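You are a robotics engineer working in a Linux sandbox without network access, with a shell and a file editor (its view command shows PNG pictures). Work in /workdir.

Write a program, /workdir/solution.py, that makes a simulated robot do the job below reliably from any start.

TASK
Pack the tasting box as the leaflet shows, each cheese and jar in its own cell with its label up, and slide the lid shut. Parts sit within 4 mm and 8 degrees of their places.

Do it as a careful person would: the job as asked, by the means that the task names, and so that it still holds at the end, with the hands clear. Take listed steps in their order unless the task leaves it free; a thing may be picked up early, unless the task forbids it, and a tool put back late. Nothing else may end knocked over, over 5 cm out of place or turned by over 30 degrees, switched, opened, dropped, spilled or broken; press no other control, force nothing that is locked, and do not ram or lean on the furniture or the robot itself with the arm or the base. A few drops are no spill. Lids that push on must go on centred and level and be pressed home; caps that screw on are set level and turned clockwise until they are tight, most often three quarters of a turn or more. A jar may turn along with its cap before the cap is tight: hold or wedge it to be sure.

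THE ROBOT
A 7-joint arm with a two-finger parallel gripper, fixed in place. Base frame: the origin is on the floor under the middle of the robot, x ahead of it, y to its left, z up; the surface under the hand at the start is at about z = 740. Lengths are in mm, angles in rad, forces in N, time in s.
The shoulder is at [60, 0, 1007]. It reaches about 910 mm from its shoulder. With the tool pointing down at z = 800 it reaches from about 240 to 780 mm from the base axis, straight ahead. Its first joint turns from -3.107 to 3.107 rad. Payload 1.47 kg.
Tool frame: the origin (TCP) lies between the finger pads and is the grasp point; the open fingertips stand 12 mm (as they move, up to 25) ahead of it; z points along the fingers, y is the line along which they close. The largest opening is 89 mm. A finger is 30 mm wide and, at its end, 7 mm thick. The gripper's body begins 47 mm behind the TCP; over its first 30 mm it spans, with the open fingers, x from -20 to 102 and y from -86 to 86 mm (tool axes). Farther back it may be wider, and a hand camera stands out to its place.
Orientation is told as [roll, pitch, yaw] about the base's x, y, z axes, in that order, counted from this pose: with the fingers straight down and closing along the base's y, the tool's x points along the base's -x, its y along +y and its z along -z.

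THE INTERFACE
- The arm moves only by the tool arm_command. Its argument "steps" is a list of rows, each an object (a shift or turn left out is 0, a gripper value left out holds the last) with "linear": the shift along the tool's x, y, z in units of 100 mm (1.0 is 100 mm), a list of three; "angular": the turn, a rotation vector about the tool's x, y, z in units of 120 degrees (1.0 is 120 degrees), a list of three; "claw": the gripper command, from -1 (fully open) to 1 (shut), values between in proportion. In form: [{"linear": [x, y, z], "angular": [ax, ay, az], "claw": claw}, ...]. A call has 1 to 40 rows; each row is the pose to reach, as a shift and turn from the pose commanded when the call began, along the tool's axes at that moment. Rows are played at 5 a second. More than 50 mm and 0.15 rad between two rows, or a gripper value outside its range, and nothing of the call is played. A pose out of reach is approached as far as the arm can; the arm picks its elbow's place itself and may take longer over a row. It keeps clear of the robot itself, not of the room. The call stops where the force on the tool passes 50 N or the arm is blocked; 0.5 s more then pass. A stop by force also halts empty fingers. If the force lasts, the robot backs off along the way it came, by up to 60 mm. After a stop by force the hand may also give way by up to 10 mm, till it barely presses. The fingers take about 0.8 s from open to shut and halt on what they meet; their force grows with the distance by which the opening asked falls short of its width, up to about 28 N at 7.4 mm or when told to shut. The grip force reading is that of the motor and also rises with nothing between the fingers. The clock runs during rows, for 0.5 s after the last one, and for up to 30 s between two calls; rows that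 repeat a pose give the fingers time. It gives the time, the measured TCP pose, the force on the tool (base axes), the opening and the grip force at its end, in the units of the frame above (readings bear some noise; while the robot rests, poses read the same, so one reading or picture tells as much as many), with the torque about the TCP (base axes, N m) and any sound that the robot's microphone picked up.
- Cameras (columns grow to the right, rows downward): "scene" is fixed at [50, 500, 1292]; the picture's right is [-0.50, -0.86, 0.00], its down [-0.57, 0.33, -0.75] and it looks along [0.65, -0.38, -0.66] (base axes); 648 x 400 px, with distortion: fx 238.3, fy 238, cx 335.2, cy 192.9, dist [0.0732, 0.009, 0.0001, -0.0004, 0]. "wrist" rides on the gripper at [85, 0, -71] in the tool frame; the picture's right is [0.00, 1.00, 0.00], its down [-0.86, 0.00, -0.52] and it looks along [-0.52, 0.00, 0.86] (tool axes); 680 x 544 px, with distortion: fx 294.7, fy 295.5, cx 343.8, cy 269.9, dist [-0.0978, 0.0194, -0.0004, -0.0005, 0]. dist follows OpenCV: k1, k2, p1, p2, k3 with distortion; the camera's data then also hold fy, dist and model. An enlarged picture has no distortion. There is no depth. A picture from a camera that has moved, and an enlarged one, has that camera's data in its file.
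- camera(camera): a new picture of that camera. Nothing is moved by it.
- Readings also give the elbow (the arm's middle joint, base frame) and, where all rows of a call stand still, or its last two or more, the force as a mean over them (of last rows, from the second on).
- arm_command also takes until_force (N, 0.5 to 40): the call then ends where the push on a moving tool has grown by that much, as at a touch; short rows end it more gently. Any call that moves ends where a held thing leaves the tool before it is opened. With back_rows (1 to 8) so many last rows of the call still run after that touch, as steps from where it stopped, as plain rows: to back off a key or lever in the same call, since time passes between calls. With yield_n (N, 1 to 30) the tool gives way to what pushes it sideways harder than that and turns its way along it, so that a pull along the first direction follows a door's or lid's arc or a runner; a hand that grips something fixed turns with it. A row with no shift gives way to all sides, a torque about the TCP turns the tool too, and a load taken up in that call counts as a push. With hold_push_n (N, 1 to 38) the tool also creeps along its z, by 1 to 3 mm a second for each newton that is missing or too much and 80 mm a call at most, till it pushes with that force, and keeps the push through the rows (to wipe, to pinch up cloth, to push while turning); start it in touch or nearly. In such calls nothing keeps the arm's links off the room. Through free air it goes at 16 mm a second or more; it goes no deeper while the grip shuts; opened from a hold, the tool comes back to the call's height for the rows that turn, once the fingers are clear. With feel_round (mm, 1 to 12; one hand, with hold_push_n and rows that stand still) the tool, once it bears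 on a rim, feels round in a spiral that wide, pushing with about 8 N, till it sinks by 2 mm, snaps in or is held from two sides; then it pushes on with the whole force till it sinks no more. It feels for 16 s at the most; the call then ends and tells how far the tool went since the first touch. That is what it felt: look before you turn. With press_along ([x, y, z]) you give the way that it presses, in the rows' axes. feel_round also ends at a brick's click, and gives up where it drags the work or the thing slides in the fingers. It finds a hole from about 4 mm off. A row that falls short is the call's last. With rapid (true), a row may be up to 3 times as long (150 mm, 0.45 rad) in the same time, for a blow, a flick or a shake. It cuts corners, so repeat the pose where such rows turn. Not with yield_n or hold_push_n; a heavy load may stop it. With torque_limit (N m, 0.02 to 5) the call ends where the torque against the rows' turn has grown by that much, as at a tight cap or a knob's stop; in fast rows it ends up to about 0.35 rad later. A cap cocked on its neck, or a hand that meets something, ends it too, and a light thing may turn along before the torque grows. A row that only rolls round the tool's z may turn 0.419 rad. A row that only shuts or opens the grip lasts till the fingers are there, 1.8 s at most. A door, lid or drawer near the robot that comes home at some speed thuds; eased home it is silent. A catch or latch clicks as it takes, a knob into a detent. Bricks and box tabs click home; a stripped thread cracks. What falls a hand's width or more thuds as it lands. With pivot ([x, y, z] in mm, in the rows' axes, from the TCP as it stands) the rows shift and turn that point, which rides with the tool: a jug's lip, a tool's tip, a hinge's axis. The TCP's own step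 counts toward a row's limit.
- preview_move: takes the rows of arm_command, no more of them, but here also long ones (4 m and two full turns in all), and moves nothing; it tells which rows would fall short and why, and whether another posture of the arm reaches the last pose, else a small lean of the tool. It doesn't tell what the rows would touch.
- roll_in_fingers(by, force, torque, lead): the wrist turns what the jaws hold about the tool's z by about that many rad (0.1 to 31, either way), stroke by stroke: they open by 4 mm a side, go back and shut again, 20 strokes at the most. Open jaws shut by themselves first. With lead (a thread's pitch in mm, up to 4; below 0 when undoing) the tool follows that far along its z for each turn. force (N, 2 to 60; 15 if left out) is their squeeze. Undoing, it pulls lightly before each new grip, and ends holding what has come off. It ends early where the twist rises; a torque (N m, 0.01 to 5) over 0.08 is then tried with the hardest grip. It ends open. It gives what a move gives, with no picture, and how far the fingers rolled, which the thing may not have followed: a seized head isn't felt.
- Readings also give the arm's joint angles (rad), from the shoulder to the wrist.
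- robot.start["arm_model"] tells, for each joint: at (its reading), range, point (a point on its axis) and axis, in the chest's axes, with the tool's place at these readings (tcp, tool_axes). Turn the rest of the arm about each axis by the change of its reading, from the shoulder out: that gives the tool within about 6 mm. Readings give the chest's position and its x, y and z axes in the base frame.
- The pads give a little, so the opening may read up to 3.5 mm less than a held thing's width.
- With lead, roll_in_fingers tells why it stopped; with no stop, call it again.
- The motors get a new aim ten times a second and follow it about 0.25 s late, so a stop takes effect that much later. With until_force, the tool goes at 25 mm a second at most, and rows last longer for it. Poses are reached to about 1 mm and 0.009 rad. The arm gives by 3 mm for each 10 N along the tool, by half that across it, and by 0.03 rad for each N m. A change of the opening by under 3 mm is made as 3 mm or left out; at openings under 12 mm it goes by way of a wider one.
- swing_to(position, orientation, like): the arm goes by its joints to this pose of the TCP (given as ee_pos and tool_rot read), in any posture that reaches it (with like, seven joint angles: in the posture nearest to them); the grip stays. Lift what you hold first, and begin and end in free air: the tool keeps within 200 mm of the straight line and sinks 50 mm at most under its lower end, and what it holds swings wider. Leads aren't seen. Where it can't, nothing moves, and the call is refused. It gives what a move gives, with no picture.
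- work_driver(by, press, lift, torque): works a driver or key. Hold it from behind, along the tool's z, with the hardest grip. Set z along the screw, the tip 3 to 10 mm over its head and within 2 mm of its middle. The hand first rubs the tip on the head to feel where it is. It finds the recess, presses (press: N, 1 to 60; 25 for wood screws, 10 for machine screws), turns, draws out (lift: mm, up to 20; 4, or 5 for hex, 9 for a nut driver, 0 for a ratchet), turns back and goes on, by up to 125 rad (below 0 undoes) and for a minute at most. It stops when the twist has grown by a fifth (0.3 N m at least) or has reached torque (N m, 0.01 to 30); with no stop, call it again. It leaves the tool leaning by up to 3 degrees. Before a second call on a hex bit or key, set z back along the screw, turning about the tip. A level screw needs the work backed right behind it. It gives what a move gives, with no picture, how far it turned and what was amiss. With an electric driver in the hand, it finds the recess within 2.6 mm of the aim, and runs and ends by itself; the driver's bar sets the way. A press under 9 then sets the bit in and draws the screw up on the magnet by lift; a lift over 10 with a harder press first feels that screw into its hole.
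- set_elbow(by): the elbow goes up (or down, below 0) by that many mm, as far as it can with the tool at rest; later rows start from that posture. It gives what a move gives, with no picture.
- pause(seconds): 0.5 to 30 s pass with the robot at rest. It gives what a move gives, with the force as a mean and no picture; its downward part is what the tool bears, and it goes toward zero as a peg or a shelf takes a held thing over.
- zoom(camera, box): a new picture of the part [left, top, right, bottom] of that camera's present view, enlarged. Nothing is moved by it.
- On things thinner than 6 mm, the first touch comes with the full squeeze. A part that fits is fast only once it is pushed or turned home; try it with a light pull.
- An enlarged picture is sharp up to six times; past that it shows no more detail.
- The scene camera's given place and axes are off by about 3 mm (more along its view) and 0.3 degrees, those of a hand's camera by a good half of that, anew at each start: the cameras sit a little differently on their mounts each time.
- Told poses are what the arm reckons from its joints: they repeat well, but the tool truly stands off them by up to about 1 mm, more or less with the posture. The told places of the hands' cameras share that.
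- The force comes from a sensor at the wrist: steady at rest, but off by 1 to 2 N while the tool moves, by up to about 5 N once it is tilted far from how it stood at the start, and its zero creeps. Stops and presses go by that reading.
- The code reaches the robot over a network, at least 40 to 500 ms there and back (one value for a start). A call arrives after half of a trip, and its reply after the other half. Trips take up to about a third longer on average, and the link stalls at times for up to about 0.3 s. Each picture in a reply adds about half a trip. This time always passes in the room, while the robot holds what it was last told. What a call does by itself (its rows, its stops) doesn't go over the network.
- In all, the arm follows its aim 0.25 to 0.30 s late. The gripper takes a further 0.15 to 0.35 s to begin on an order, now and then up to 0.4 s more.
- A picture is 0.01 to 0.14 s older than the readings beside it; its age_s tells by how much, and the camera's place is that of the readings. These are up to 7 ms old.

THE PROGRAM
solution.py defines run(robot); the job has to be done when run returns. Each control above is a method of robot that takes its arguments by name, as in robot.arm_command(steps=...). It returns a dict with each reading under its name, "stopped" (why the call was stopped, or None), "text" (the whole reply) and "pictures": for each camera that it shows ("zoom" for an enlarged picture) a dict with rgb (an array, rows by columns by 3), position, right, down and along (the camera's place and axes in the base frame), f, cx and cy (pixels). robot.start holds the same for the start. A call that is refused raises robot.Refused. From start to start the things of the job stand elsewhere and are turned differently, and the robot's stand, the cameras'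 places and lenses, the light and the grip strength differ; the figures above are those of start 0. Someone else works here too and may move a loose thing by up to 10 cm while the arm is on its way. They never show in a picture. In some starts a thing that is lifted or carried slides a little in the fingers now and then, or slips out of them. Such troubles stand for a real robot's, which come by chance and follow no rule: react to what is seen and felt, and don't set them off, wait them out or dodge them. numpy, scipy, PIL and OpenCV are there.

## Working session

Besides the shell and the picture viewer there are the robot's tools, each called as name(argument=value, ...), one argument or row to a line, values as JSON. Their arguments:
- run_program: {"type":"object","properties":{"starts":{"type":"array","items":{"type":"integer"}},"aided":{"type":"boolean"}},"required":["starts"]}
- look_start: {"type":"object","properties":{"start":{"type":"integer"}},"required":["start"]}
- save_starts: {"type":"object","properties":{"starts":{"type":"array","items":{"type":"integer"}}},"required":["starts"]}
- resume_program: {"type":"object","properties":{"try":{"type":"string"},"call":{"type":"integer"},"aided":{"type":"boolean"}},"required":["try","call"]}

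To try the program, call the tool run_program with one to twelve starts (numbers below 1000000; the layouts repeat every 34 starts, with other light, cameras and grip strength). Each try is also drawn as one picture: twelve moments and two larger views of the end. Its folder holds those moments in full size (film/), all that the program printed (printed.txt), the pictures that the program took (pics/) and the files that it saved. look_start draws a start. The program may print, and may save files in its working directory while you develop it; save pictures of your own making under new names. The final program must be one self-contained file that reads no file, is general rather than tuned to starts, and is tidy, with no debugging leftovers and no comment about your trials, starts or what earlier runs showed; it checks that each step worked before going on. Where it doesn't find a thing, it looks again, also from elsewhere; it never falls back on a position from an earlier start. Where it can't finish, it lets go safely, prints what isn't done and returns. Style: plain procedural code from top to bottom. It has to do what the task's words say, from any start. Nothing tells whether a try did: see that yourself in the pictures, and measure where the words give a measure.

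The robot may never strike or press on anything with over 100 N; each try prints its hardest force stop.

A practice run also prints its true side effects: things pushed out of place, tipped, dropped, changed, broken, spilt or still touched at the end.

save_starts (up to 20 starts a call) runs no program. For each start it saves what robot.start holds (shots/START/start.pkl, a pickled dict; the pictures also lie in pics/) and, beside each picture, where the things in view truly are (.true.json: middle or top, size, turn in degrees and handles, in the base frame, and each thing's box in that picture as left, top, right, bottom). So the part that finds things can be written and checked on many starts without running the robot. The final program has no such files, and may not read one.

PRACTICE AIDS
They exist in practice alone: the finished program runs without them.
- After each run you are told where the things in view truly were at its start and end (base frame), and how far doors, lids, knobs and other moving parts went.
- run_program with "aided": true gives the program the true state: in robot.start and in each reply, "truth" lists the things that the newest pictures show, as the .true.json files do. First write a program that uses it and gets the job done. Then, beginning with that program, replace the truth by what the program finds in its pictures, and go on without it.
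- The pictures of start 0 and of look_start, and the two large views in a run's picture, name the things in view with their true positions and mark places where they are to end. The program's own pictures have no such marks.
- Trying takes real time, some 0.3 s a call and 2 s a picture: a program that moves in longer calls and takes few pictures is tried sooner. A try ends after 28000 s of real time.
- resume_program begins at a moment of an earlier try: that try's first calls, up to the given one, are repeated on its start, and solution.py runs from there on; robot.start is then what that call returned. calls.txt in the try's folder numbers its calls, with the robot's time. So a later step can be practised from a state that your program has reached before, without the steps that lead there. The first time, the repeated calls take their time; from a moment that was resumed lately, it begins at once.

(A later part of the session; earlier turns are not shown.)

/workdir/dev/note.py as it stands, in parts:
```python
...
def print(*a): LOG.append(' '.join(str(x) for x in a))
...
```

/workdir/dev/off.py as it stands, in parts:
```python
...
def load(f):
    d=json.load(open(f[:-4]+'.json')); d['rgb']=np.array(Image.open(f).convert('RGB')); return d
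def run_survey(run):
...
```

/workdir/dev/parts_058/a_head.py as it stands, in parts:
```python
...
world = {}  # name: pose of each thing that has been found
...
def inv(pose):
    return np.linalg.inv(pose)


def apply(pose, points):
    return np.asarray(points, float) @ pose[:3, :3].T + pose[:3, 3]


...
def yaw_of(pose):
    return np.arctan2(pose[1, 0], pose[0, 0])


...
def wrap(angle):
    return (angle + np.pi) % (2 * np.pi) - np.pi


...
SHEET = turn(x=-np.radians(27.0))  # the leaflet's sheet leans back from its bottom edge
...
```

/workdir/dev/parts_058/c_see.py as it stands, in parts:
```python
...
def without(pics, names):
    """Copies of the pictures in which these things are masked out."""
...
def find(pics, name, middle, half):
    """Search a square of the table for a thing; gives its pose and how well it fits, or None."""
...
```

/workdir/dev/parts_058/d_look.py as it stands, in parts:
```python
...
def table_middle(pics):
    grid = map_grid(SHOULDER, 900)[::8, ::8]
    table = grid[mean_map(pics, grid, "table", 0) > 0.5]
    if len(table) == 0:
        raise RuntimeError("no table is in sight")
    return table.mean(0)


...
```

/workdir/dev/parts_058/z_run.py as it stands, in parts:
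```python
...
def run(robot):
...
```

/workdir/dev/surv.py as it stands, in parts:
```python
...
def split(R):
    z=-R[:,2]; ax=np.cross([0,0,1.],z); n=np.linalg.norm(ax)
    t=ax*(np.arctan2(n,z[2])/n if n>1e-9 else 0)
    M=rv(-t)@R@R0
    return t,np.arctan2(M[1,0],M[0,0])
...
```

run_program(
  starts=[87,83,93,94,95,96,97,98,99,100,101,102],
)

```text
start 87: the program ran to its end; ended at 812 s after 398 calls; force stops 0; side effects: none; picture: runs/058_start87/film.png
truly, at the start (base frame, mm): open tasting box middle [479.0, -8.0, 773.0], turned -91.0 degrees; cross divider middle [375.0, 369.0, 761.0], turned -71.0 degrees; cross divider middle [395.0, 312.0, 761.0], turned -71.0 degrees; baby chilli cheese middle [238.0, 340.0, 760.0], turned -3.0 degrees; mini fig jam jar middle [305.0, 108.0, 762.0], turned 62.0 degrees; baby nettle cheese middle [418.0, 174.0, 760.0], turned 117.0 degrees; baby young cheese middle [520.0, 458.0, 760.0], turned 164.0 degrees; mini mustard jar middle [455.0, 588.0, 762.0], turned 71.0 degrees; baby old cheese middle [272.0, 21.0, 760.0], turned -51.0 degrees; sliding box lid middle [318.0, -263.0, 762.0], turned -127.0 degrees; divider block middle [385.0, 341.0, 748.0], turned -71.0 degrees; leaflet middle [715.0, 43.0, 873.0], turned -98.0 degrees
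truly, at the end (base frame, mm): open tasting box middle [480.0, -7.0, 773.0], turned -91.0 degrees; sliding box lid middle [480.0, -10.0, 803.0], turned -91.0 degrees; leaflet middle [715.0, 43.0, 873.0], turned -98.0 degrees; lid rest middle [264.0, -203.0, 747.0], turned -99.0 degrees; divider block middle [385.0, 341.0, 748.0], turned -71.0 degrees
[92] LOST first divider ([394.5, 311.7, 803.7], [-0.0, 0.0, 108.71]) 
[173] LOST second divider ([375.1, 369.1, 791.5], [-0.11, 0.11, 108.71]) 
[613] LOST mustard jar ([512.6, 155.2, 819.2], [0.34, 0.13, -39.17]) 
done packing [0.0, 0.1, 0.8, 1.0, 0.7, 0.4, 0.5, 0.9]
The box is packed and shut.

start 83: the program ran to its end; ended at 857 s after 418 calls; force stops 0; side effects: none; picture: runs/058_start83/film.png
truly, at the start (base frame, mm): open tasting box middle [566.0, -40.0, 773.0], turned 5.0 degrees; cross divider middle [681.0, 334.0, 761.0], turned -104.0 degrees; cross divider middle [666.0, 276.0, 761.0], turned -104.0 degrees; baby chilli cheese middle [715.0, 460.0, 760.0], turned 67.0 degrees; mini fig jam jar middle [521.0, 132.0, 762.0], turned -13.0 degrees; baby nettle cheese middle [633.0, 133.0, 760.0], turned 170.0 degrees; baby young cheese middle [555.0, 219.0, 760.0], turned -167.0 degrees; mini mustard jar middle [420.0, 523.0, 762.0], turned -17.0 degrees; baby old cheese middle [430.0, 324.0, 760.0], turned -60.0 degrees; sliding box lid middle [568.0, -321.0, 757.0], turned -126.0 degrees; divider block middle [674.0, 305.0, 748.0], turned -104.0 degrees
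truly, at the end (base frame, mm): open tasting box middle [558.0, -60.0, 773.0], turned 66.0 degrees; sliding box lid middle [559.0, -56.0, 803.0], turned 66.0 degrees; lid rest middle [474.0, -273.0, 747.0], turned -134.0 degrees; leaflet middle [874.0, 49.0, 873.0], turned -83.0 degrees
[261] LOST chilli cheese ([500.8, -13.2, 821.5], [0.18, 0.32, -62.81]) 
done packing [-0.2, -2.6, 2.6, 1.8, 1.0, 0.7, 0.4, 1.5]
[640] LOST lid ([552.7, -214.8, 839.9], [-6.93, 1.72, -82.32]) 
The box is packed and shut.

start 93: the program ran to its end; ended at 663 s after 314 calls; force stops 0; side effects: none; picture: runs/058_start93/film.png
truly, at the start (base frame, mm): open tasting box middle [551.0, 162.0, 773.0], turned 92.0 degrees; cross divider middle [536.0, 454.0, 761.0], turned -63.0 degrees; cross divider middle [563.0, 400.0, 761.0], turned -63.0 degrees; baby chilli cheese middle [365.0, 656.0, 760.0], turned 148.0 degrees; mini fig jam jar middle [671.0, 292.0, 762.0], turned 39.0 degrees; baby nettle cheese middle [537.0, 572.0, 760.0], turned -146.0 degrees; baby young cheese middle [390.0, 432.0, 760.0], turned 92.0 degrees; mini mustard jar middle [400.0, 534.0, 762.0], turned 60.0 degrees; baby old cheese middle [422.0, 339.0, 760.0], turned 66.0 degrees; sliding box lid middle [374.0, -135.0, 759.0], turned 117.0 degrees; lid rest middle [387.0, -21.0, 747.0], turned -101.0 degrees
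truly, at the end (base frame, mm): open tasting box middle [552.0, 160.0, 773.0], turned 92.0 degrees; sliding box lid middle [552.0, 164.0, 803.0], turned 92.0 degrees; leaflet middle [847.0, 158.0, 873.0], turned -90.0 degrees; lid rest middle [387.0, -21.0, 747.0], turned -101.0 degrees; divider block middle [549.0, 427.0, 748.0], turned -63.0 degrees
done packing [0.1, -0.2, 1.7, 2.1, 0.7, 1.0, 0.3, 0.4]
The box is packed and shut.

start 94: the program ran to its end; ended at 628 s after 324 calls; force stops 0; side effects: none; picture: runs/058_start94/film.png
truly, at the start (base frame, mm): open tasting box middle [490.0, 23.0, 773.0], turned 161.0 degrees; cross divider middle [660.0, 330.0, 761.0], turned -90.0 degrees; cross divider middle [660.0, 270.0, 761.0], turned -90.0 degrees; baby chilli cheese middle [711.0, 414.0, 760.0], turned 3.0 degrees; mini fig jam jar middle [687.0, 88.0, 762.0], turned 89.0 degrees; baby nettle cheese middle [593.0, 183.0, 760.0], turned -30.0 degrees; baby young cheese middle [389.0, 280.0, 760.0], turned 146.0 degrees; mini mustard jar middle [541.0, 348.0, 762.0], turned 11.0 degrees; baby old cheese middle [556.0, 431.0, 760.0], turned 28.0 degrees; sliding box lid middle [484.0, -334.0, 761.0], turned -131.0 degrees
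truly, at the end (base frame, mm): open tasting box middle [492.0, 25.0, 773.0], turned 151.0 degrees; sliding box lid middle [489.0, 27.0, 803.0], turned 151.0 degrees; lid rest middle [522.0, -255.0, 747.0], turned -121.0 degrees; leaflet middle [859.0, -1.0, 873.0], turned -84.0 degrees; divider block middle [660.0, 300.0, 748.0], turned -90.0 degrees
done packing [-0.0, -0.3, 1.1, 1.6, 1.2, 0.6, 0.4, 0.3]
The box is packed and shut.

start 95: the program ran to its end; ended at 527 s after 289 calls; force stops 0; side effects: none; picture: runs/058_start95/film.png
truly, at the start (base frame, mm): open tasting box middle [449.0, 89.0, 773.0], turned 101.0 degrees; cross divider middle [612.0, 341.0, 761.0], turned -76.0 degrees; cross divider middle [627.0, 283.0, 761.0], turned -76.0 degrees; baby chilli cheese middle [526.0, 453.0, 760.0], turned -16.0 degrees; mini fig jam jar middle [478.0, 323.0, 762.0], turned -172.0 degrees; baby nettle cheese middle [372.0, 264.0, 760.0], turned -71.0 degrees; baby young cheese middle [332.0, 497.0, 760.0], turned -82.0 degrees; mini mustard jar middle [382.0, 412.0, 762.0], turned 3.0 degrees; baby old cheese middle [274.0, 275.0, 760.0], turned -2.0 degrees; sliding box lid middle [420.0, -128.0, 757.0], turned 177.0 degrees; divider block middle [620.0, 312.0, 748.0], turned -76.0 degrees; leaflet middle [713.0, -35.0, 873.0], turned -89.0 degrees
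truly, at the end (base frame, mm): open tasting box middle [450.0, 90.0, 773.0], turned 101.0 degrees; sliding box lid middle [449.0, 94.0, 803.0], turned 101.0 degrees; leaflet middle [713.0, -35.0, 873.0], turned -89.0 degrees; divider block middle [620.0, 312.0, 748.0], turned -76.0 degrees; lid rest middle [308.0, -216.0, 747.0], turned -86.0 degrees
done packing [-0.0, 0.1, 1.8, 1.5, 0.6, 1.0, 1.1, 0.2]
The box is packed and shut.

start 96: the program ran to its end; ended at 599 s after 337 calls; force stops 0; side effects: none; picture: runs/058_start96/film.png
truly, at the start (base frame, mm): open tasting box middle [503.0, 207.0, 773.0], turned -117.0 degrees; cross divider middle [549.0, 490.0, 761.0], turned -86.0 degrees; cross divider middle [554.0, 430.0, 761.0], turned -86.0 degrees; baby chilli cheese middle [429.0, 651.0, 760.0], turned 145.0 degrees; mini fig jam jar middle [361.0, 420.0, 762.0], turned 72.0 degrees; baby nettle cheese middle [307.0, 703.0, 760.0], turned -66.0 degrees; baby young cheese middle [412.0, 543.0, 760.0], turned 170.0 degrees; mini mustard jar middle [326.0, 322.0, 762.0], turned -91.0 degrees; baby old cheese middle [285.0, 593.0, 760.0], turned -148.0 degrees; sliding box lid middle [465.0, -122.0, 763.0], turned 91.0 degrees; leaflet middle [753.0, 209.0, 873.0], turned -97.0 degrees; divider block middle [552.0, 460.0, 748.0], turned -86.0 degrees
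truly, at the end (base frame, mm): open tasting box middle [505.0, 208.0, 773.0], turned -117.0 degrees; sliding box lid middle [503.0, 205.0, 803.0], turned -117.0 degrees; leaflet middle [753.0, 209.0, 873.0], turned -97.0 degrees; divider block middle [552.0, 460.0, 748.0], turned -86.0 degrees; lid rest middle [444.0, -88.0, 747.0], turned -70.0 degrees
done packing [0.3, -0.1, 1.0, 0.6, 0.5, 0.8, 0.8, 1.4]
The box is packed and shut.

start 97: the program ran to its end; ended at 644 s after 351 calls; force stops 0; side effects: none; picture: runs/058_start97/film.png
truly, at the start (base frame, mm): open tasting box middle [470.0, 145.0, 773.0], turned -79.0 degrees; cross divider middle [531.0, 422.0, 761.0], turned -97.0 degrees; cross divider middle [524.0, 363.0, 761.0], turned -97.0 degrees; baby chilli cheese middle [399.0, 457.0, 760.0], turned 82.0 degrees; mini fig jam jar middle [531.0, 536.0, 762.0], turned 56.0 degrees; baby nettle cheese middle [288.0, 412.0, 760.0], turned -34.0 degrees; baby young cheese middle [297.0, 181.0, 760.0], turned 104.0 degrees; mini mustard jar middle [423.0, 544.0, 762.0], turned -111.0 degrees; baby old cheese middle [353.0, 316.0, 760.0], turned -1.0 degrees; sliding box lid middle [422.0, -107.0, 758.0], turned -16.0 degrees; divider block middle [527.0, 392.0, 748.0], turned -97.0 degrees; leaflet middle [750.0, 77.0, 873.0], turned -93.0 degrees
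truly, at the end (base frame, mm): open tasting box middle [472.0, 148.0, 773.0], turned -79.0 degrees; sliding box lid middle [473.0, 144.0, 803.0], turned -80.0 degrees; leaflet middle [750.0, 77.0, 873.0], turned -93.0 degrees; divider block middle [527.0, 393.0, 748.0], turned -97.0 degrees; lid rest middle [386.0, -212.0, 747.0], turned -83.0 degrees
done packing [-0.6, 0.4, 1.1, 1.5, 0.5, 1.4, 1.0, 0.4]
The box is packed and shut.

start 98: the program ran to its end; ended at 493 s after 282 calls; force stops 0; side effects: none; picture: runs/058_start98/film.png
truly, at the start (base frame, mm): open tasting box middle [476.0, 75.0, 773.0], turned -101.0 degrees; cross divider middle [594.0, 313.0, 761.0], turned -117.0 degrees; cross divider middle [567.0, 259.0, 761.0], turned -117.0 degrees; baby chilli cheese middle [383.0, 546.0, 760.0], turned -80.0 degrees; mini fig jam jar middle [259.0, 40.0, 762.0], turned 163.0 degrees; baby nettle cheese middle [332.0, 277.0, 760.0], turned -72.0 degrees; baby young cheese middle [297.0, 164.0, 760.0], turned 35.0 degrees; mini mustard jar middle [249.0, 489.0, 762.0], turned -123.0 degrees; baby old cheese middle [375.0, 430.0, 760.0], turned 84.0 degrees; sliding box lid middle [440.0, -171.0, 763.0], turned 33.0 degrees; lid rest middle [397.0, -141.0, 747.0], turned -105.0 degrees; leaflet middle [758.0, -36.0, 873.0], turned -92.0 degrees
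truly, at the end (base frame, mm): open tasting box middle [479.0, 78.0, 773.0], turned -102.0 degrees; sliding box lid middle [477.0, 75.0, 803.0], turned -102.0 degrees; leaflet middle [758.0, -36.0, 873.0], turned -92.0 degrees; divider block middle [581.0, 286.0, 748.0], turned -117.0 degrees; lid rest middle [397.0, -141.0, 747.0], turned -105.0 degrees
done packing [0.2, 0.5, 2.1, 2.3, 0.7, 1.2, 1.7, 0.3]
The box is packed and shut.

start 99: the program ran to its end; ended at 825 s after 427 calls; force stops 0; side effects: none; picture: runs/058_start99/film.png
truly, at the start (base frame, mm): open tasting box middle [388.0, 212.0, 773.0], turned -4.0 degrees; cross divider middle [380.0, 450.0, 761.0], turned -62.0 degrees; cross divider middle [408.0, 397.0, 761.0], turned -62.0 degrees; baby chilli cheese middle [511.0, 674.0, 760.0], turned -22.0 degrees; mini fig jam jar middle [280.0, 360.0, 762.0], turned 84.0 degrees; baby nettle cheese middle [426.0, 733.0, 760.0], turned 94.0 degrees; baby young cheese middle [296.0, 642.0, 760.0], turned 106.0 degrees; mini mustard jar middle [372.0, 612.0, 762.0], turned 86.0 degrees; baby old cheese middle [258.0, 463.0, 760.0], turned -76.0 degrees; sliding box lid middle [466.0, 15.0, 761.0], turned -95.0 degrees; leaflet middle [694.0, 209.0, 873.0], turned -92.0 degrees; lid rest middle [435.0, -64.0, 747.0], turned -55.0 degrees; divider block middle [394.0, 423.0, 748.0], turned -62.0 degrees
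truly, at the end (base frame, mm): open tasting box middle [368.0, 213.0, 773.0], turned 55.0 degrees; sliding box lid middle [370.0, 217.0, 803.0], turned 55.0 degrees; divider block middle [393.0, 425.0, 748.0], turned -62.0 degrees; leaflet middle [694.0, 209.0, 873.0], turned -92.0 degrees; lid rest middle [435.0, -64.0, 747.0], turned -55.0 degrees
[95] LOST first divider ([419.4, 210.0, 822.5], [-0.11, -0.11, 176.09]) 
done packing [0.0, 0.1, 0.7, 0.2, 0.9, 0.7, 0.5, 1.1]
The box is packed and shut.

start 100: the program ran to its end; ended at 710 s after 345 calls; force stops 0; side effects: none; picture: runs/058_start100/film.png
truly, at the start (base frame, mm): open tasting box middle [477.0, 253.0, 773.0], turned -95.0 degrees; cross divider middle [525.0, 546.0, 761.0], turned -58.0 degrees; cross divider middle [556.0, 495.0, 761.0], turned -58.0 degrees; baby chilli cheese middle [505.0, 663.0, 760.0], turned -43.0 degrees; mini fig jam jar middle [418.0, 460.0, 762.0], turned 18.0 degrees; baby nettle cheese middle [626.0, 356.0, 760.0], turned 114.0 degrees; baby young cheese middle [306.0, 276.0, 760.0], turned -92.0 degrees; mini mustard jar middle [378.0, 649.0, 762.0], turned 75.0 degrees; baby old cheese middle [336.0, 555.0, 760.0], turned 174.0 degrees; sliding box lid middle [481.0, -9.0, 760.0], turned -2.0 degrees; divider block middle [540.0, 521.0, 748.0], turned -58.0 degrees
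truly, at the end (base frame, mm): open tasting box middle [477.0, 253.0, 773.0], turned -95.0 degrees; sliding box lid middle [477.0, 249.0, 803.0], turned -95.0 degrees; leaflet middle [793.0, 244.0, 873.0], turned -84.0 degrees; divider block middle [540.0, 521.0, 748.0], turned -58.0 degrees; lid rest middle [390.0, -53.0, 747.0], turned -107.0 degrees
done packing [-0.2, 0.1, 1.7, 1.1, 0.7, 1.4, 1.5, 1.2]
The box is packed and shut.

start 101: the program ran to its end; ended at 574 s after 300 calls; force stops 0; side effects: none; picture: runs/058_start101/film.png
truly, at the start (base frame, mm): open tasting box middle [483.0, 256.0, 773.0], turned -90.0 degrees; cross divider middle [579.0, 506.0, 761.0], turned -98.0 degrees; cross divider middle [571.0, 447.0, 761.0], turned -98.0 degrees; baby chilli cheese middle [289.0, 626.0, 760.0], turned -147.0 degrees; mini fig jam jar middle [338.0, 400.0, 762.0], turned -106.0 degrees; baby nettle cheese middle [341.0, 178.0, 760.0], turned -6.0 degrees; baby young cheese middle [429.0, 493.0, 760.0], turned 10.0 degrees; mini mustard jar middle [586.0, 597.0, 762.0], turned 53.0 degrees; baby old cheese middle [401.0, 590.0, 760.0], turned -46.0 degrees; sliding box lid middle [434.0, -51.0, 763.0], turned -33.0 degrees; divider block middle [575.0, 476.0, 748.0], turned -98.0 degrees; leaflet middle [778.0, 264.0, 873.0], turned -84.0 degrees
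truly, at the end (base frame, mm): open tasting box middle [484.0, 256.0, 773.0], turned -90.0 degrees; sliding box lid middle [483.0, 252.0, 803.0], turned -90.0 degrees; leaflet middle [778.0, 264.0, 873.0], turned -84.0 degrees; divider block middle [575.0, 476.0, 748.0], turned -98.0 degrees
done packing [-0.1, 0.0, 1.0, 0.9, 1.4, 0.6, 1.0, 0.9]
The box is packed and shut.

start 102: the program ran to its end; ended at 651 s after 311 calls; force stops 0; side effects: none; picture: runs/058_start102/film.png
truly, at the start (base frame, mm): open tasting box middle [465.0, 102.0, 773.0], turned -167.0 degrees; cross divider middle [491.0, 323.0, 761.0], turned -101.0 degrees; cross divider middle [480.0, 264.0, 761.0], turned -101.0 degrees; baby chilli cheese middle [400.0, 516.0, 760.0], turned 21.0 degrees; mini fig jam jar middle [303.0, 162.0, 762.0], turned -14.0 degrees; baby nettle cheese middle [293.0, 36.0, 760.0], turned 125.0 degrees; baby young cheese middle [288.0, 364.0, 760.0], turned -113.0 degrees; mini mustard jar middle [543.0, 440.0, 762.0], turned -76.0 degrees; baby old cheese middle [352.0, 240.0, 760.0], turned -173.0 degrees; sliding box lid middle [455.0, -87.0, 749.0], turned 172.0 degrees; divider block middle [485.0, 293.0, 748.0], turned -101.0 degrees; leaflet middle [745.0, 131.0, 873.0], turned -87.0 degrees
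truly, at the end (base frame, mm): open tasting box middle [448.0, 102.0, 773.0], turned 153.0 degrees; sliding box lid middle [445.0, 104.0, 803.0], turned 154.0 degrees; divider block middle [485.0, 293.0, 748.0], turned -101.0 degrees; leaflet middle [745.0, 131.0, 873.0], turned -87.0 degrees; lid rest middle [300.0, -190.0, 747.0], turned -90.0 degrees
done packing [0.1, -0.5, 1.5, 1.1, 1.1, 0.3, 0.7, 0.5]
The box is packed and shut.
```

```bash
cd /workdir && cp -r dev/parts dev/parts_058 && python3 - <<'E'
import glob,re
seen={}
for f in sorted(glob.glob('runs/*/leaf.png')):
    s=int(re.search(r'start(\d+)',f).group(1)); seen[s%34]=f
print(sorted(seen), len(seen))
print([k for k in range(34) if k not in seen])
open('/tmp/leaves.txt','w').write(' '.join(seen[k] for k in sorted(seen)))
E
cat dev/mont.py; ls runs/058_start83
```

```text
[0, 1, 2, 3, 4, 5, 6, 7, 8, 9, 10, 11, 12, 13, 14, 15, 16, 17, 18, 19, 20, 21, 22, 23, 24, 25, 26, 27, 28, 29, 30, 31, 32, 33] 34
[]
import sys
from PIL import Image, ImageDraw
out,cols,sc=sys.argv[1],int(sys.argv[2]),float(sys.argv[3]); fs=sys.argv[4:]
ims=[Image.open(f).convert('RGB') for f in fs]
w=int(max(i.width for i in ims)*sc);h=int(max(i.height for i in ims)*sc)
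W=Image.new('RGB',(w*cols,h*((len(ims)+cols-1)//cols)))
for k,i in enumerate(ims):
    i=i.resize((int(i.width*sc),int(i.height*sc)),Image.LANCZOS)
    ImageDraw.Draw(i).text((3,3),'/'.join(fs[k].split('/')[-3:])[-40:],fill=(255,255,0))
    W.paste(i,(w*(k%cols),h*(k//cols)))
W.save(out)
calls.txt
film
film.png
leaf.png
log.txt
packed.png
pics
printed.txt
solution.py
```

```bash
cd /workdir && python3 dev/mont.py dev/m.png 4 0.6 runs/058_start*/packed.png && python3 -c "
from PIL import Image; print(Image.open('/workdir/dev/m.png').size)"
```

```text
(1632, 981)
```

View /workdir/dev/m.png

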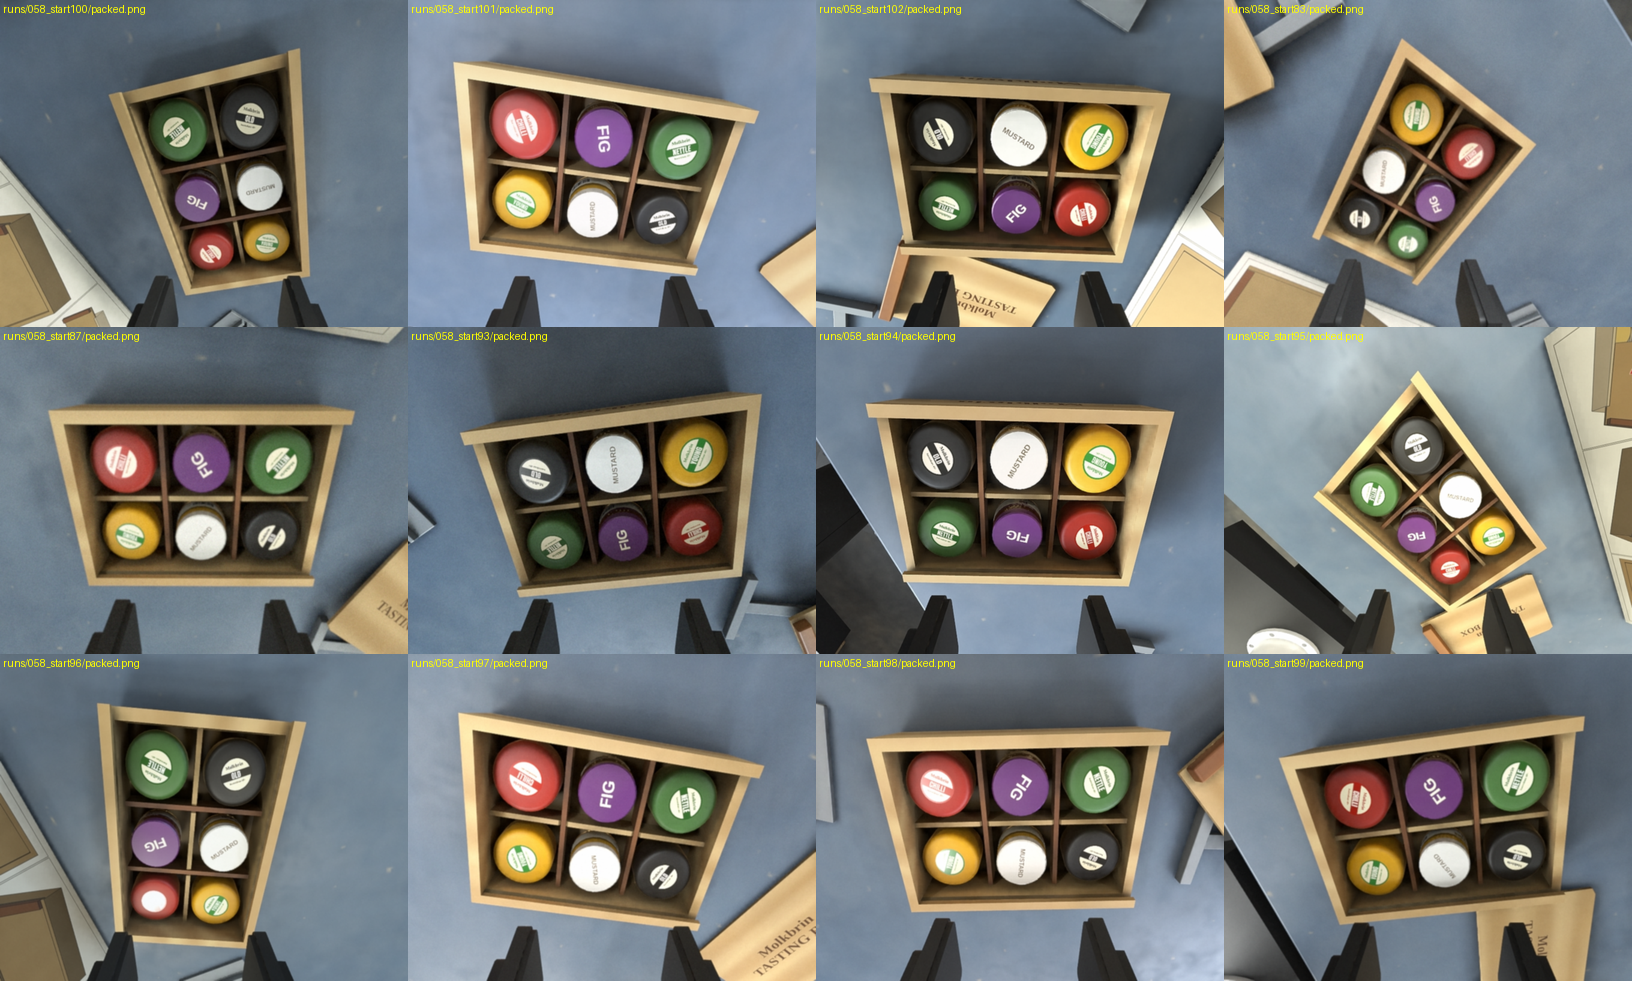

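```bash
cd /workdir && python3 dev/mont.py dev/m1.png 6 0.75 $(cat /tmp/leaves.txt) && python3 -c "
from PIL import Image; print(Image.open('/workdir/dev/m1.png').size)"
```

```text
(1890, 1332)
```

View /workdir/dev/m1.png

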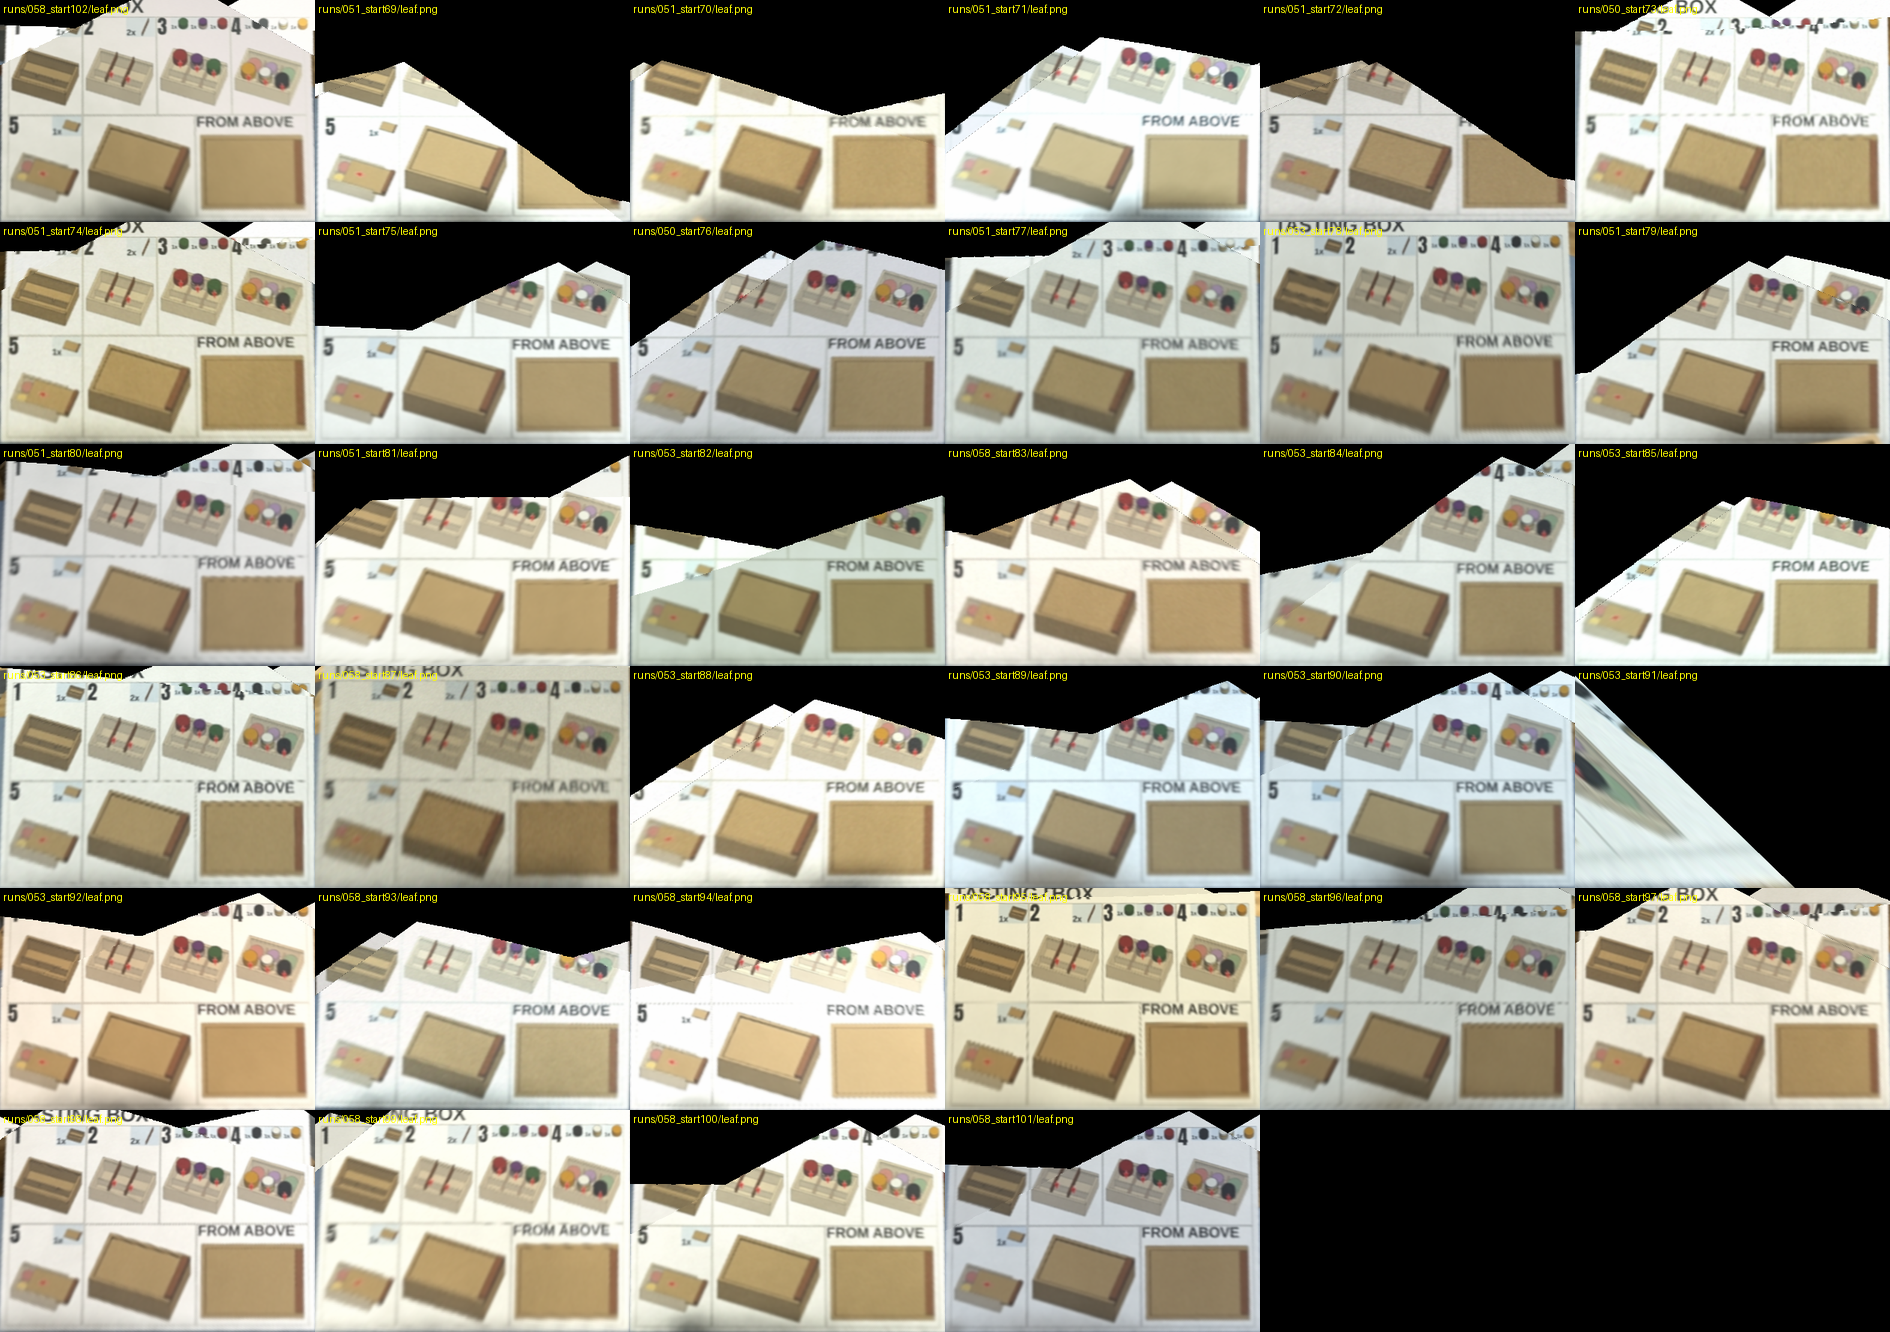

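View /workdir/start0/pics/000_scene.png

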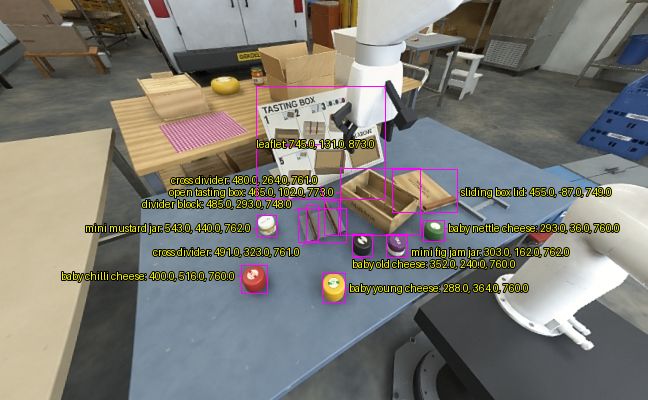

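```bash
cd /workdir && head -20 runs/053_start91/log.txt | cut -c1-200; cat dev/off.py; ls runs/053_start91/pics | head -20; ls runs/*/leaf.png | sed 's/.*start//; s/\/.*//' | awk '{print $1%34": "$1}' | grep -E '^(1|2|4|14|23):'; cat shots/23/pics/*scene*.true.json | head -c 1500
```

```text
[10] found leaflet 0.40 ([863.4, -192.5, 740.0], [-27.0, 0.0, -30.4]) |F 0.3 0.1 -0.5 T 0.01 0.03 0.02 w 88.9 0.1  
[55] calibrated [-1.3, -0.7, 1.2] rms 0.10 n 4  |F -0.2 -0.2 -0.3 T 0.03 -0.03 0.0 w 88.9 0.0  
[55] take first divider [619.72, 0.63, 786.57, -0.88, -0.0, -0.0]  |F -0.2 -0.2 -0.3 T 0.03 -0.03 0.0 w 88.9 0.0  
[100] divider down ([-0.5, 0.6, -0.1], [-0.0, -0.29, -179.92]) |F 0.0 0.3 1.0 T -0.01 -0.05 0.0 w 4.0 18.3  
[105] sits first divider q 0.98 ([-0.3, 0.0, 0.0], [-0.0, 0.0, 179.96]) |F -0.1 0.0 -0.2 T 0.0 0.0 -0.01 w 14.0 0.1  
[105] take second divider [574.92, 0.56, 786.57, -0.8, -0.0, -0.0]  |F -0.1 0.0 -0.2 T 0.0 0.0 -0.01 w 14.0 0.1  
[148] divider down ([-0.3, 1.1, 0.0], [-0.23, -0.0, 179.95]) |F -0.2 -0.3 1.5 T 0.06 -0.08 -0.01 w 4.0 18.8  
[152] sits second divider q 0.98 ([-0.2, 0.1, 0.0], [0.0, -0.0, 179.99]) |F -0.1 -0.4 -0.6 T 0.06 -0.01 -0.01 w 14.0 0.1  
[152] take chilli cheese [669.69, 0.96, 791.07, 0.21, -0.0, -0.0]  |F -0.1 -0.4 -0.6 T 0.06 -0.01 -0.01 w 14.0 0.1  
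[161] take chilli cheese [669.88, 0.97, 791.08, -0.19, 0.0, -0.0]  |F -0.1 -0.2 -0.6 T 0.03 0.0 0.0 w 88.9 0.0  
[193] goods down ([0.1, 0.3, 2.4], [-0.08, -0.1, 112.56]) |F -0.1 -0.2 -1.3 T 0.01 0.0 0.0 w 46.1 5.8  
[199] sits chilli cheese q 0.85 ([-0.6, 0.8, 0.0], [-0.0, 0.0, 112.5]) |F 0.0 -0.3 -0.1 T 0.05 0.01 0.0 w 51.8 0.1  
[199] take nettle cheese [519.59, 0.39, 791.07, 0.79, 0.0, -0.0]  |F 0.0 -0.3 -0.1 T 0.05 0.01 0.0 w 51.8 0.1  
[236] goods down ([0.1, -0.6, 3.0], [-0.15, -0.06, -22.58]) |F -0.1 -0.4 -0.8 T 0.05 0.0 -0.01 w 49.0 7.0  
[242] sits nettle cheese q 0.85 ([0.1, -0.1, 0.0], [-0.0, 0.0, -22.39]) |F 0.1 0.0 0.1 T -0.02 0.03 -0.02 w 54.7 0.0  
[265] take fig jar [706.17, 0.78, 781.46, 0.02, -0.0, 0.0]  |F 0.0 -0.1 -0.1 T 0.0 0.02 -0.03 w 54.7 0.1  
[305] stop stopped in row 8: the force on the tool changed by as much as was asked; the commanded pose now lies on the row's line, as far along as the tool got  |F 0.2 0.2 0.2 T 0.01 0.0 -0.01 w 44.6 
[305] set down ([1.1, 1.3, 0.1], [0.12, -0.12, -0.11]) |F 0.2 0.2 0.2 T 0.01 0.0 -0.01 w 44.6 17.4 stopped in row 8: the force on the tool changed by as much a 
[310] take fig jar [639.85, 0.84, 796.97, -0.05, -0.0, -0.0]  |F -0.2 -0.3 -0.2 T 0.04 -0.02 -0.01 w 58.0 0.1  
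[347] goods down ([1.4, 0.2, 0.1], [-0.08, 0.08, 44.04]) |F 0.1 -0.6 1.2 T 0.03 0.1 -0.01 w 43.9 20.8  
import pickle,sys,time,glob
exec(''.join(open(f).read() for f in sorted(glob.glob('/workdir/dev/parts/*.py'))))
from PIL import Image
def init(start):
    rig.clear(); world.clear()
    T=shift(*start['ee_pos']); T[:3,:3]=Rotation.from_euler('xyz',start['tool_rot']).as_matrix(); T=T@DOWN
    rig['mount']=inv(T)@told_camera(start['pictures']['wrist']); rig['mount error']=np.eye(4); rig.update(held=None,packed=[],lost=set(),blocked=[])
def draw(pic,items,sc=1):
    im=cv2.resize(pic['rgb'].clip(0,255).astype('u1'),None,fx=sc,fy=sc); im[cv2.resize(pic['seen'],None,fx=sc,fy=sc)==0]//=2
    for name,pose in items:
        pts,_,_=edge_samples(SHAPES[name],apply(inv(pose),eye(pic)[:3,3]))
        for u,v in project(pic,apply(pose,pts)): cv2.circle(im,(int((u+.5)*sc),int((v+.5)*sc)),1,(255,0,255),-1)
    return im
TN={'box':'open tasting box','lid':'sliding box lid','leaflet':'leaflet','first divider':'cross divider','second divider':'cross divider'}
def truth_err(truth,name,pose):
    c=[t for t in truth if t['name']==TN.get(name) or (name in GOODS and name.split()[0] in t['name'])]
    if not c or pose is None: return None
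    if name=='leaflet':
        P=pose@inv(SHEET); t=c[0]; return apply(inv(P),t['centre']).round(0), round(np.degrees(wrap(yaw_of(P)-np.radians(t['yaw']))),1)
    h=SHAPES[name]['hull']; m=apply(pose,[0,0,h[5]/2]); t=min(c,key=lambda t:np.linalg.norm(m-t['centre']))
    dy=np.degrees(wrap(yaw_of(pose)-np.radians(t['yaw'])))
    if name in DIVIDERS: dy=(dy+90)%180-90
    if name in GOODS: dy=0
    return (m-t['centre']).round(1),round(float(dy),1),round(float(np.degrees(tilt_of(pose))-t['tilt']),1)
import json
def load(f):
    d=json.load(open(f[:-4]+'.json')); d['rgb']=np.array(Image.open(f).convert('RGB')); return d
def run_survey(run):
    fs=sorted(glob.glob(f'/workdir/runs/{run}/pics/*.png'),key=lambda f:int(f.split('/')[-1].split('_')[0]))
    d0=load(f'/workdir/runs/{run}/pics/000_wrist.png')
    rig.clear(); world.clear(); rig.update(held=None,packed=[],lost=set(),blocked=[]); rig['mount error']=np.eye(4)
    m=np.eye(4); m[:3,3]=85,0,-71; m[:3,:3]=Rotation.from_matrix(np.array([[0,1,0],[-.86,0,-.52],[-.52,0,.86]]).T).as_matrix(); rig['mount']=m
    out=[]
    for f in fs:
        if '/000_' in f: continue
        if 'zoom' in f: break
        d=load(f)
        if d['position'][2]<1150: break
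        out.append(prepare(d,88.8))
    return out
000_scene.json
000_scene.png
000_wrist.json
000_wrist.png
004_wrist.json
004_wrist.png
006_wrist.json
006_wrist.png
009_zoom.json
009_zoom.png
012_zoom.json
012_zoom.png
014_zoom.json
014_zoom.png
017_zoom.json
017_zoom.png
020_zoom.json
020_zoom.png
023_zoom.json
023_zoom.png
1: 1
23: 23
1: 1
4: 4
2: 36
2: 36
14: 48
2: 36
14: 48
1: 69
2: 70
4: 72
14: 82
23: 91
{"time_s": 0.0, "things": [{"name": "open tasting box", "centre": [496.0, 40.0, 773.0], "size": [200.0, 140.0, 66.0], "yaw": -74.0, "tilt": 0, "foot_top_z": [740.0, 806.0], "box": [228, 134, 284, 204]}, {"name": "cross divider", "centre": [540.0, 371.0, 761.0], "size": [4.0, 122.0, 30.0], "yaw": -105.0, "tilt": 0, "foot_top_z": [746.0, 776.0], "box": [190, 265, 239, 283]}, {"name": "cross divider", "centre": [525.0, 313.0, 761.0], "size": [4.0, 122.0, 30.0], "yaw": -105.0, "tilt": 0, "foot_top_z": [746.0, 776.0], "box": [203, 243, 249, 261]}, {"name": "baby chilli cheese", "centre": [446.0, 559.0, 760.0], "size": [51.0, 51.0, 40.0], "yaw": 157.0, "tilt": 0, "foot_top_z": [740.0, 780.0], "box": [216, 349, 247, 381]}, {"name": "mini fig jam jar", "centre": [563.0, 498.0, 762.0], "size": [45.0, 45.0, 44.0], "yaw": 156.0, "tilt": 0, "foot_top_z": [740.0, 784.0], "box": [171, 320, 203, 344]}, {"name": "baby nettle cheese", "centre": [545.0, 206.0, 760.0], "size": [51.0, 51.0, 40.0], "yaw": -102.0, "tilt": 0, "foot_top_z": [740.0, 780.0], "box": [218, 206, 240, 226]}, {"name": "baby young cheese", "centre": [258.0, 72.0, 760.0], "size": [51.0, 51.0, 40.0], "yaw": 119.0, "tilt": 0, "foot_top_z": [740.0, 780.0], "box": [321, 171, 337, 190]}, {"name": "mini mustard jar", "centre": [275.0, 406.0, 762.0], "size": [45.0, 45.0, 44.0], "yaw": 122.0, "tilt": 0, "foot_top_z": [740.0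, 784.0], "box": [306, 280, 325, 302]}, {"name": "baby old cheese", "centre": [332.0, 279.0, 760.0], "size": [5
```

```bash
cd /workdir && cat > dev/t_leaf2.py <<'E'
exec(open('/workdir/dev/off.py').read())
def note(*a): pass
import re,os
from multiprocessing import Pool
def truth(s):
    for f in glob.glob(f'/workdir/shots/{s%34}/pics/*.true.json'):
        for t in json.load(open(f))['things']:
            if t['name']=='leaflet': return t
def one(run):
    s=int(run.split('start')[1])
    try: pics=run_survey(run)
    except Exception as e: return run,'ERR',str(e)
    if not pics: return run,'none'
    found=[]
    for name in 'box','leaflet':
        pose,q=find(without(pics,found),name,table_middle(pics),750)
        if pose is None: return run,name,'None'
        world[name]=pose; found.append(name)
    t=truth(s); P=pose@inv(SHEET)
    if t is None: return run,len(pics),round(q,2),'no truth',P[:2,3].round(),round(np.degrees(yaw_of(P)))
    return run,len(pics),round(q,2),apply(inv(P),t['centre']).round(0)[:2], round(np.degrees(wrap(yaw_of(P)-np.radians(t['yaw']))),1)
runs=sorted(os.path.basename(os.path.dirname(f)) for p in sys.argv[1:] for f in glob.glob(f'/workdir/runs/{p}*/leaf.png'))
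with Pool(4) as p:
    for r in p.imap(one,runs): print(*r)
E
nproc; time python3 dev/t_leaf2.py 049 050 051 053 058; python3 dev/mont.py dev/m.png 3 0.9 runs/053_start91/pics/000_scene.png runs/053_start91/pics/004_wrist.png runs/053_start91/pics/006_wrist.png
```

```text
2
049_start33 3 0.61 no truth [686. 254.] -83
049_start34 5 0.63 [ 1. 96.] -0.3
049_start36 4 0.67 no truth [816. 137.] -80
049_start41 4 0.68 no truth [791. 146.] -89
049_start43 4 0.52 no truth [665. 148.] -93
049_start47 4 0.65 [ 4. 95.] 0.3
049_start48 4 0.61 no truth [812.  84.] -90
049_start50 4 0.46 no truth [697. 371.] -93
049_start52 5 0.59 [ 2. 94.] 0.6
049_start63 7 0.39 no truth [658.  82.] -92
050_start36 4 0.64 no truth [816. 138.] -80
050_start41 4 0.68 no truth [791. 146.] -89
050_start48 4 0.61 no truth [812.  84.] -90
050_start71 4 0.6 no truth [757. 231.] -93
050_start73 7 0.7 no truth [676. 151.] -86
050_start76 5 0.68 no truth [750. 156.] -97
051_start68 2 0.73 [ 0. 95.] -0.5
051_start69 3 0.83 no truth [822. 346.] -40
051_start70 4 0.55 no truth [818. 136.] -80
051_start71 4 0.59 no truth [757. 231.] -93
051_start72 3 0.72 no truth [816. 285.] -50
051_start74 6 0.59 no truth [ 133. -635.] 173
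051_start75 4 0.65 no truth [789. 148.] -89
051_start77 5 0.56 no truth [659. 149.] -93
051_start78 5 0.36 [-1. 95.] -0.1
051_start79 4 0.67 no truth [780. 213.] -95
051_start80 4 0.55 [ 1. 95.] -0.1
051_start81 4 0.65 [-0. 96.] 0.5
053_start78 5 0.37 [-2. 96.] 0.1
053_start82 4 0.67 no truth [809.  80.] -89
053_start83 4 0.73 no truth [782.  39.] -83
053_start84 4 0.52 no truth [699. 370.] -93
053_start85 4 0.78 no truth [798. 248.] -91
053_start86 4 0.56 [ 0. 96.] 0.6
053_start88 4 0.67 no truth [759. 212.] -87
053_start89 4 0.59 [ 1. 92.] 0.1
053_start90 5 0.46 no truth [712. 131.] -89
053_start91 2 0.41 [-295.  234.] 65.6
053_start92 4 0.71 no truth [711.  90.] -89
058_start100 5 0.54 no truth [698. 235.] -84
058_start101 5 0.66 no truth [684. 252.] -84
058_start102 5 0.66 [-1. 97.] -0.4
058_start83 4 0.72 no truth [782.  39.] -83
058_start87 4 0.53 [-1. 96.] -0.4
058_start93 4 0.46 no truth [752. 160.] -89
058_start94 4 0.75 no truth [766.  -9.] -84
058_start95 5 0.61 no truth [618. -36.] -88
058_start96 5 0.67 no truth [658. 219.] -97
058_start97 5 0.5 no truth [656.  81.] -93
058_start98 5 0.47 [ 3. 94.] -0.3
058_start99 5 0.51 [ 0. 95.] 0.7
real	4m17.212s
user	8m25.690s
sys	0m1.319s
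```

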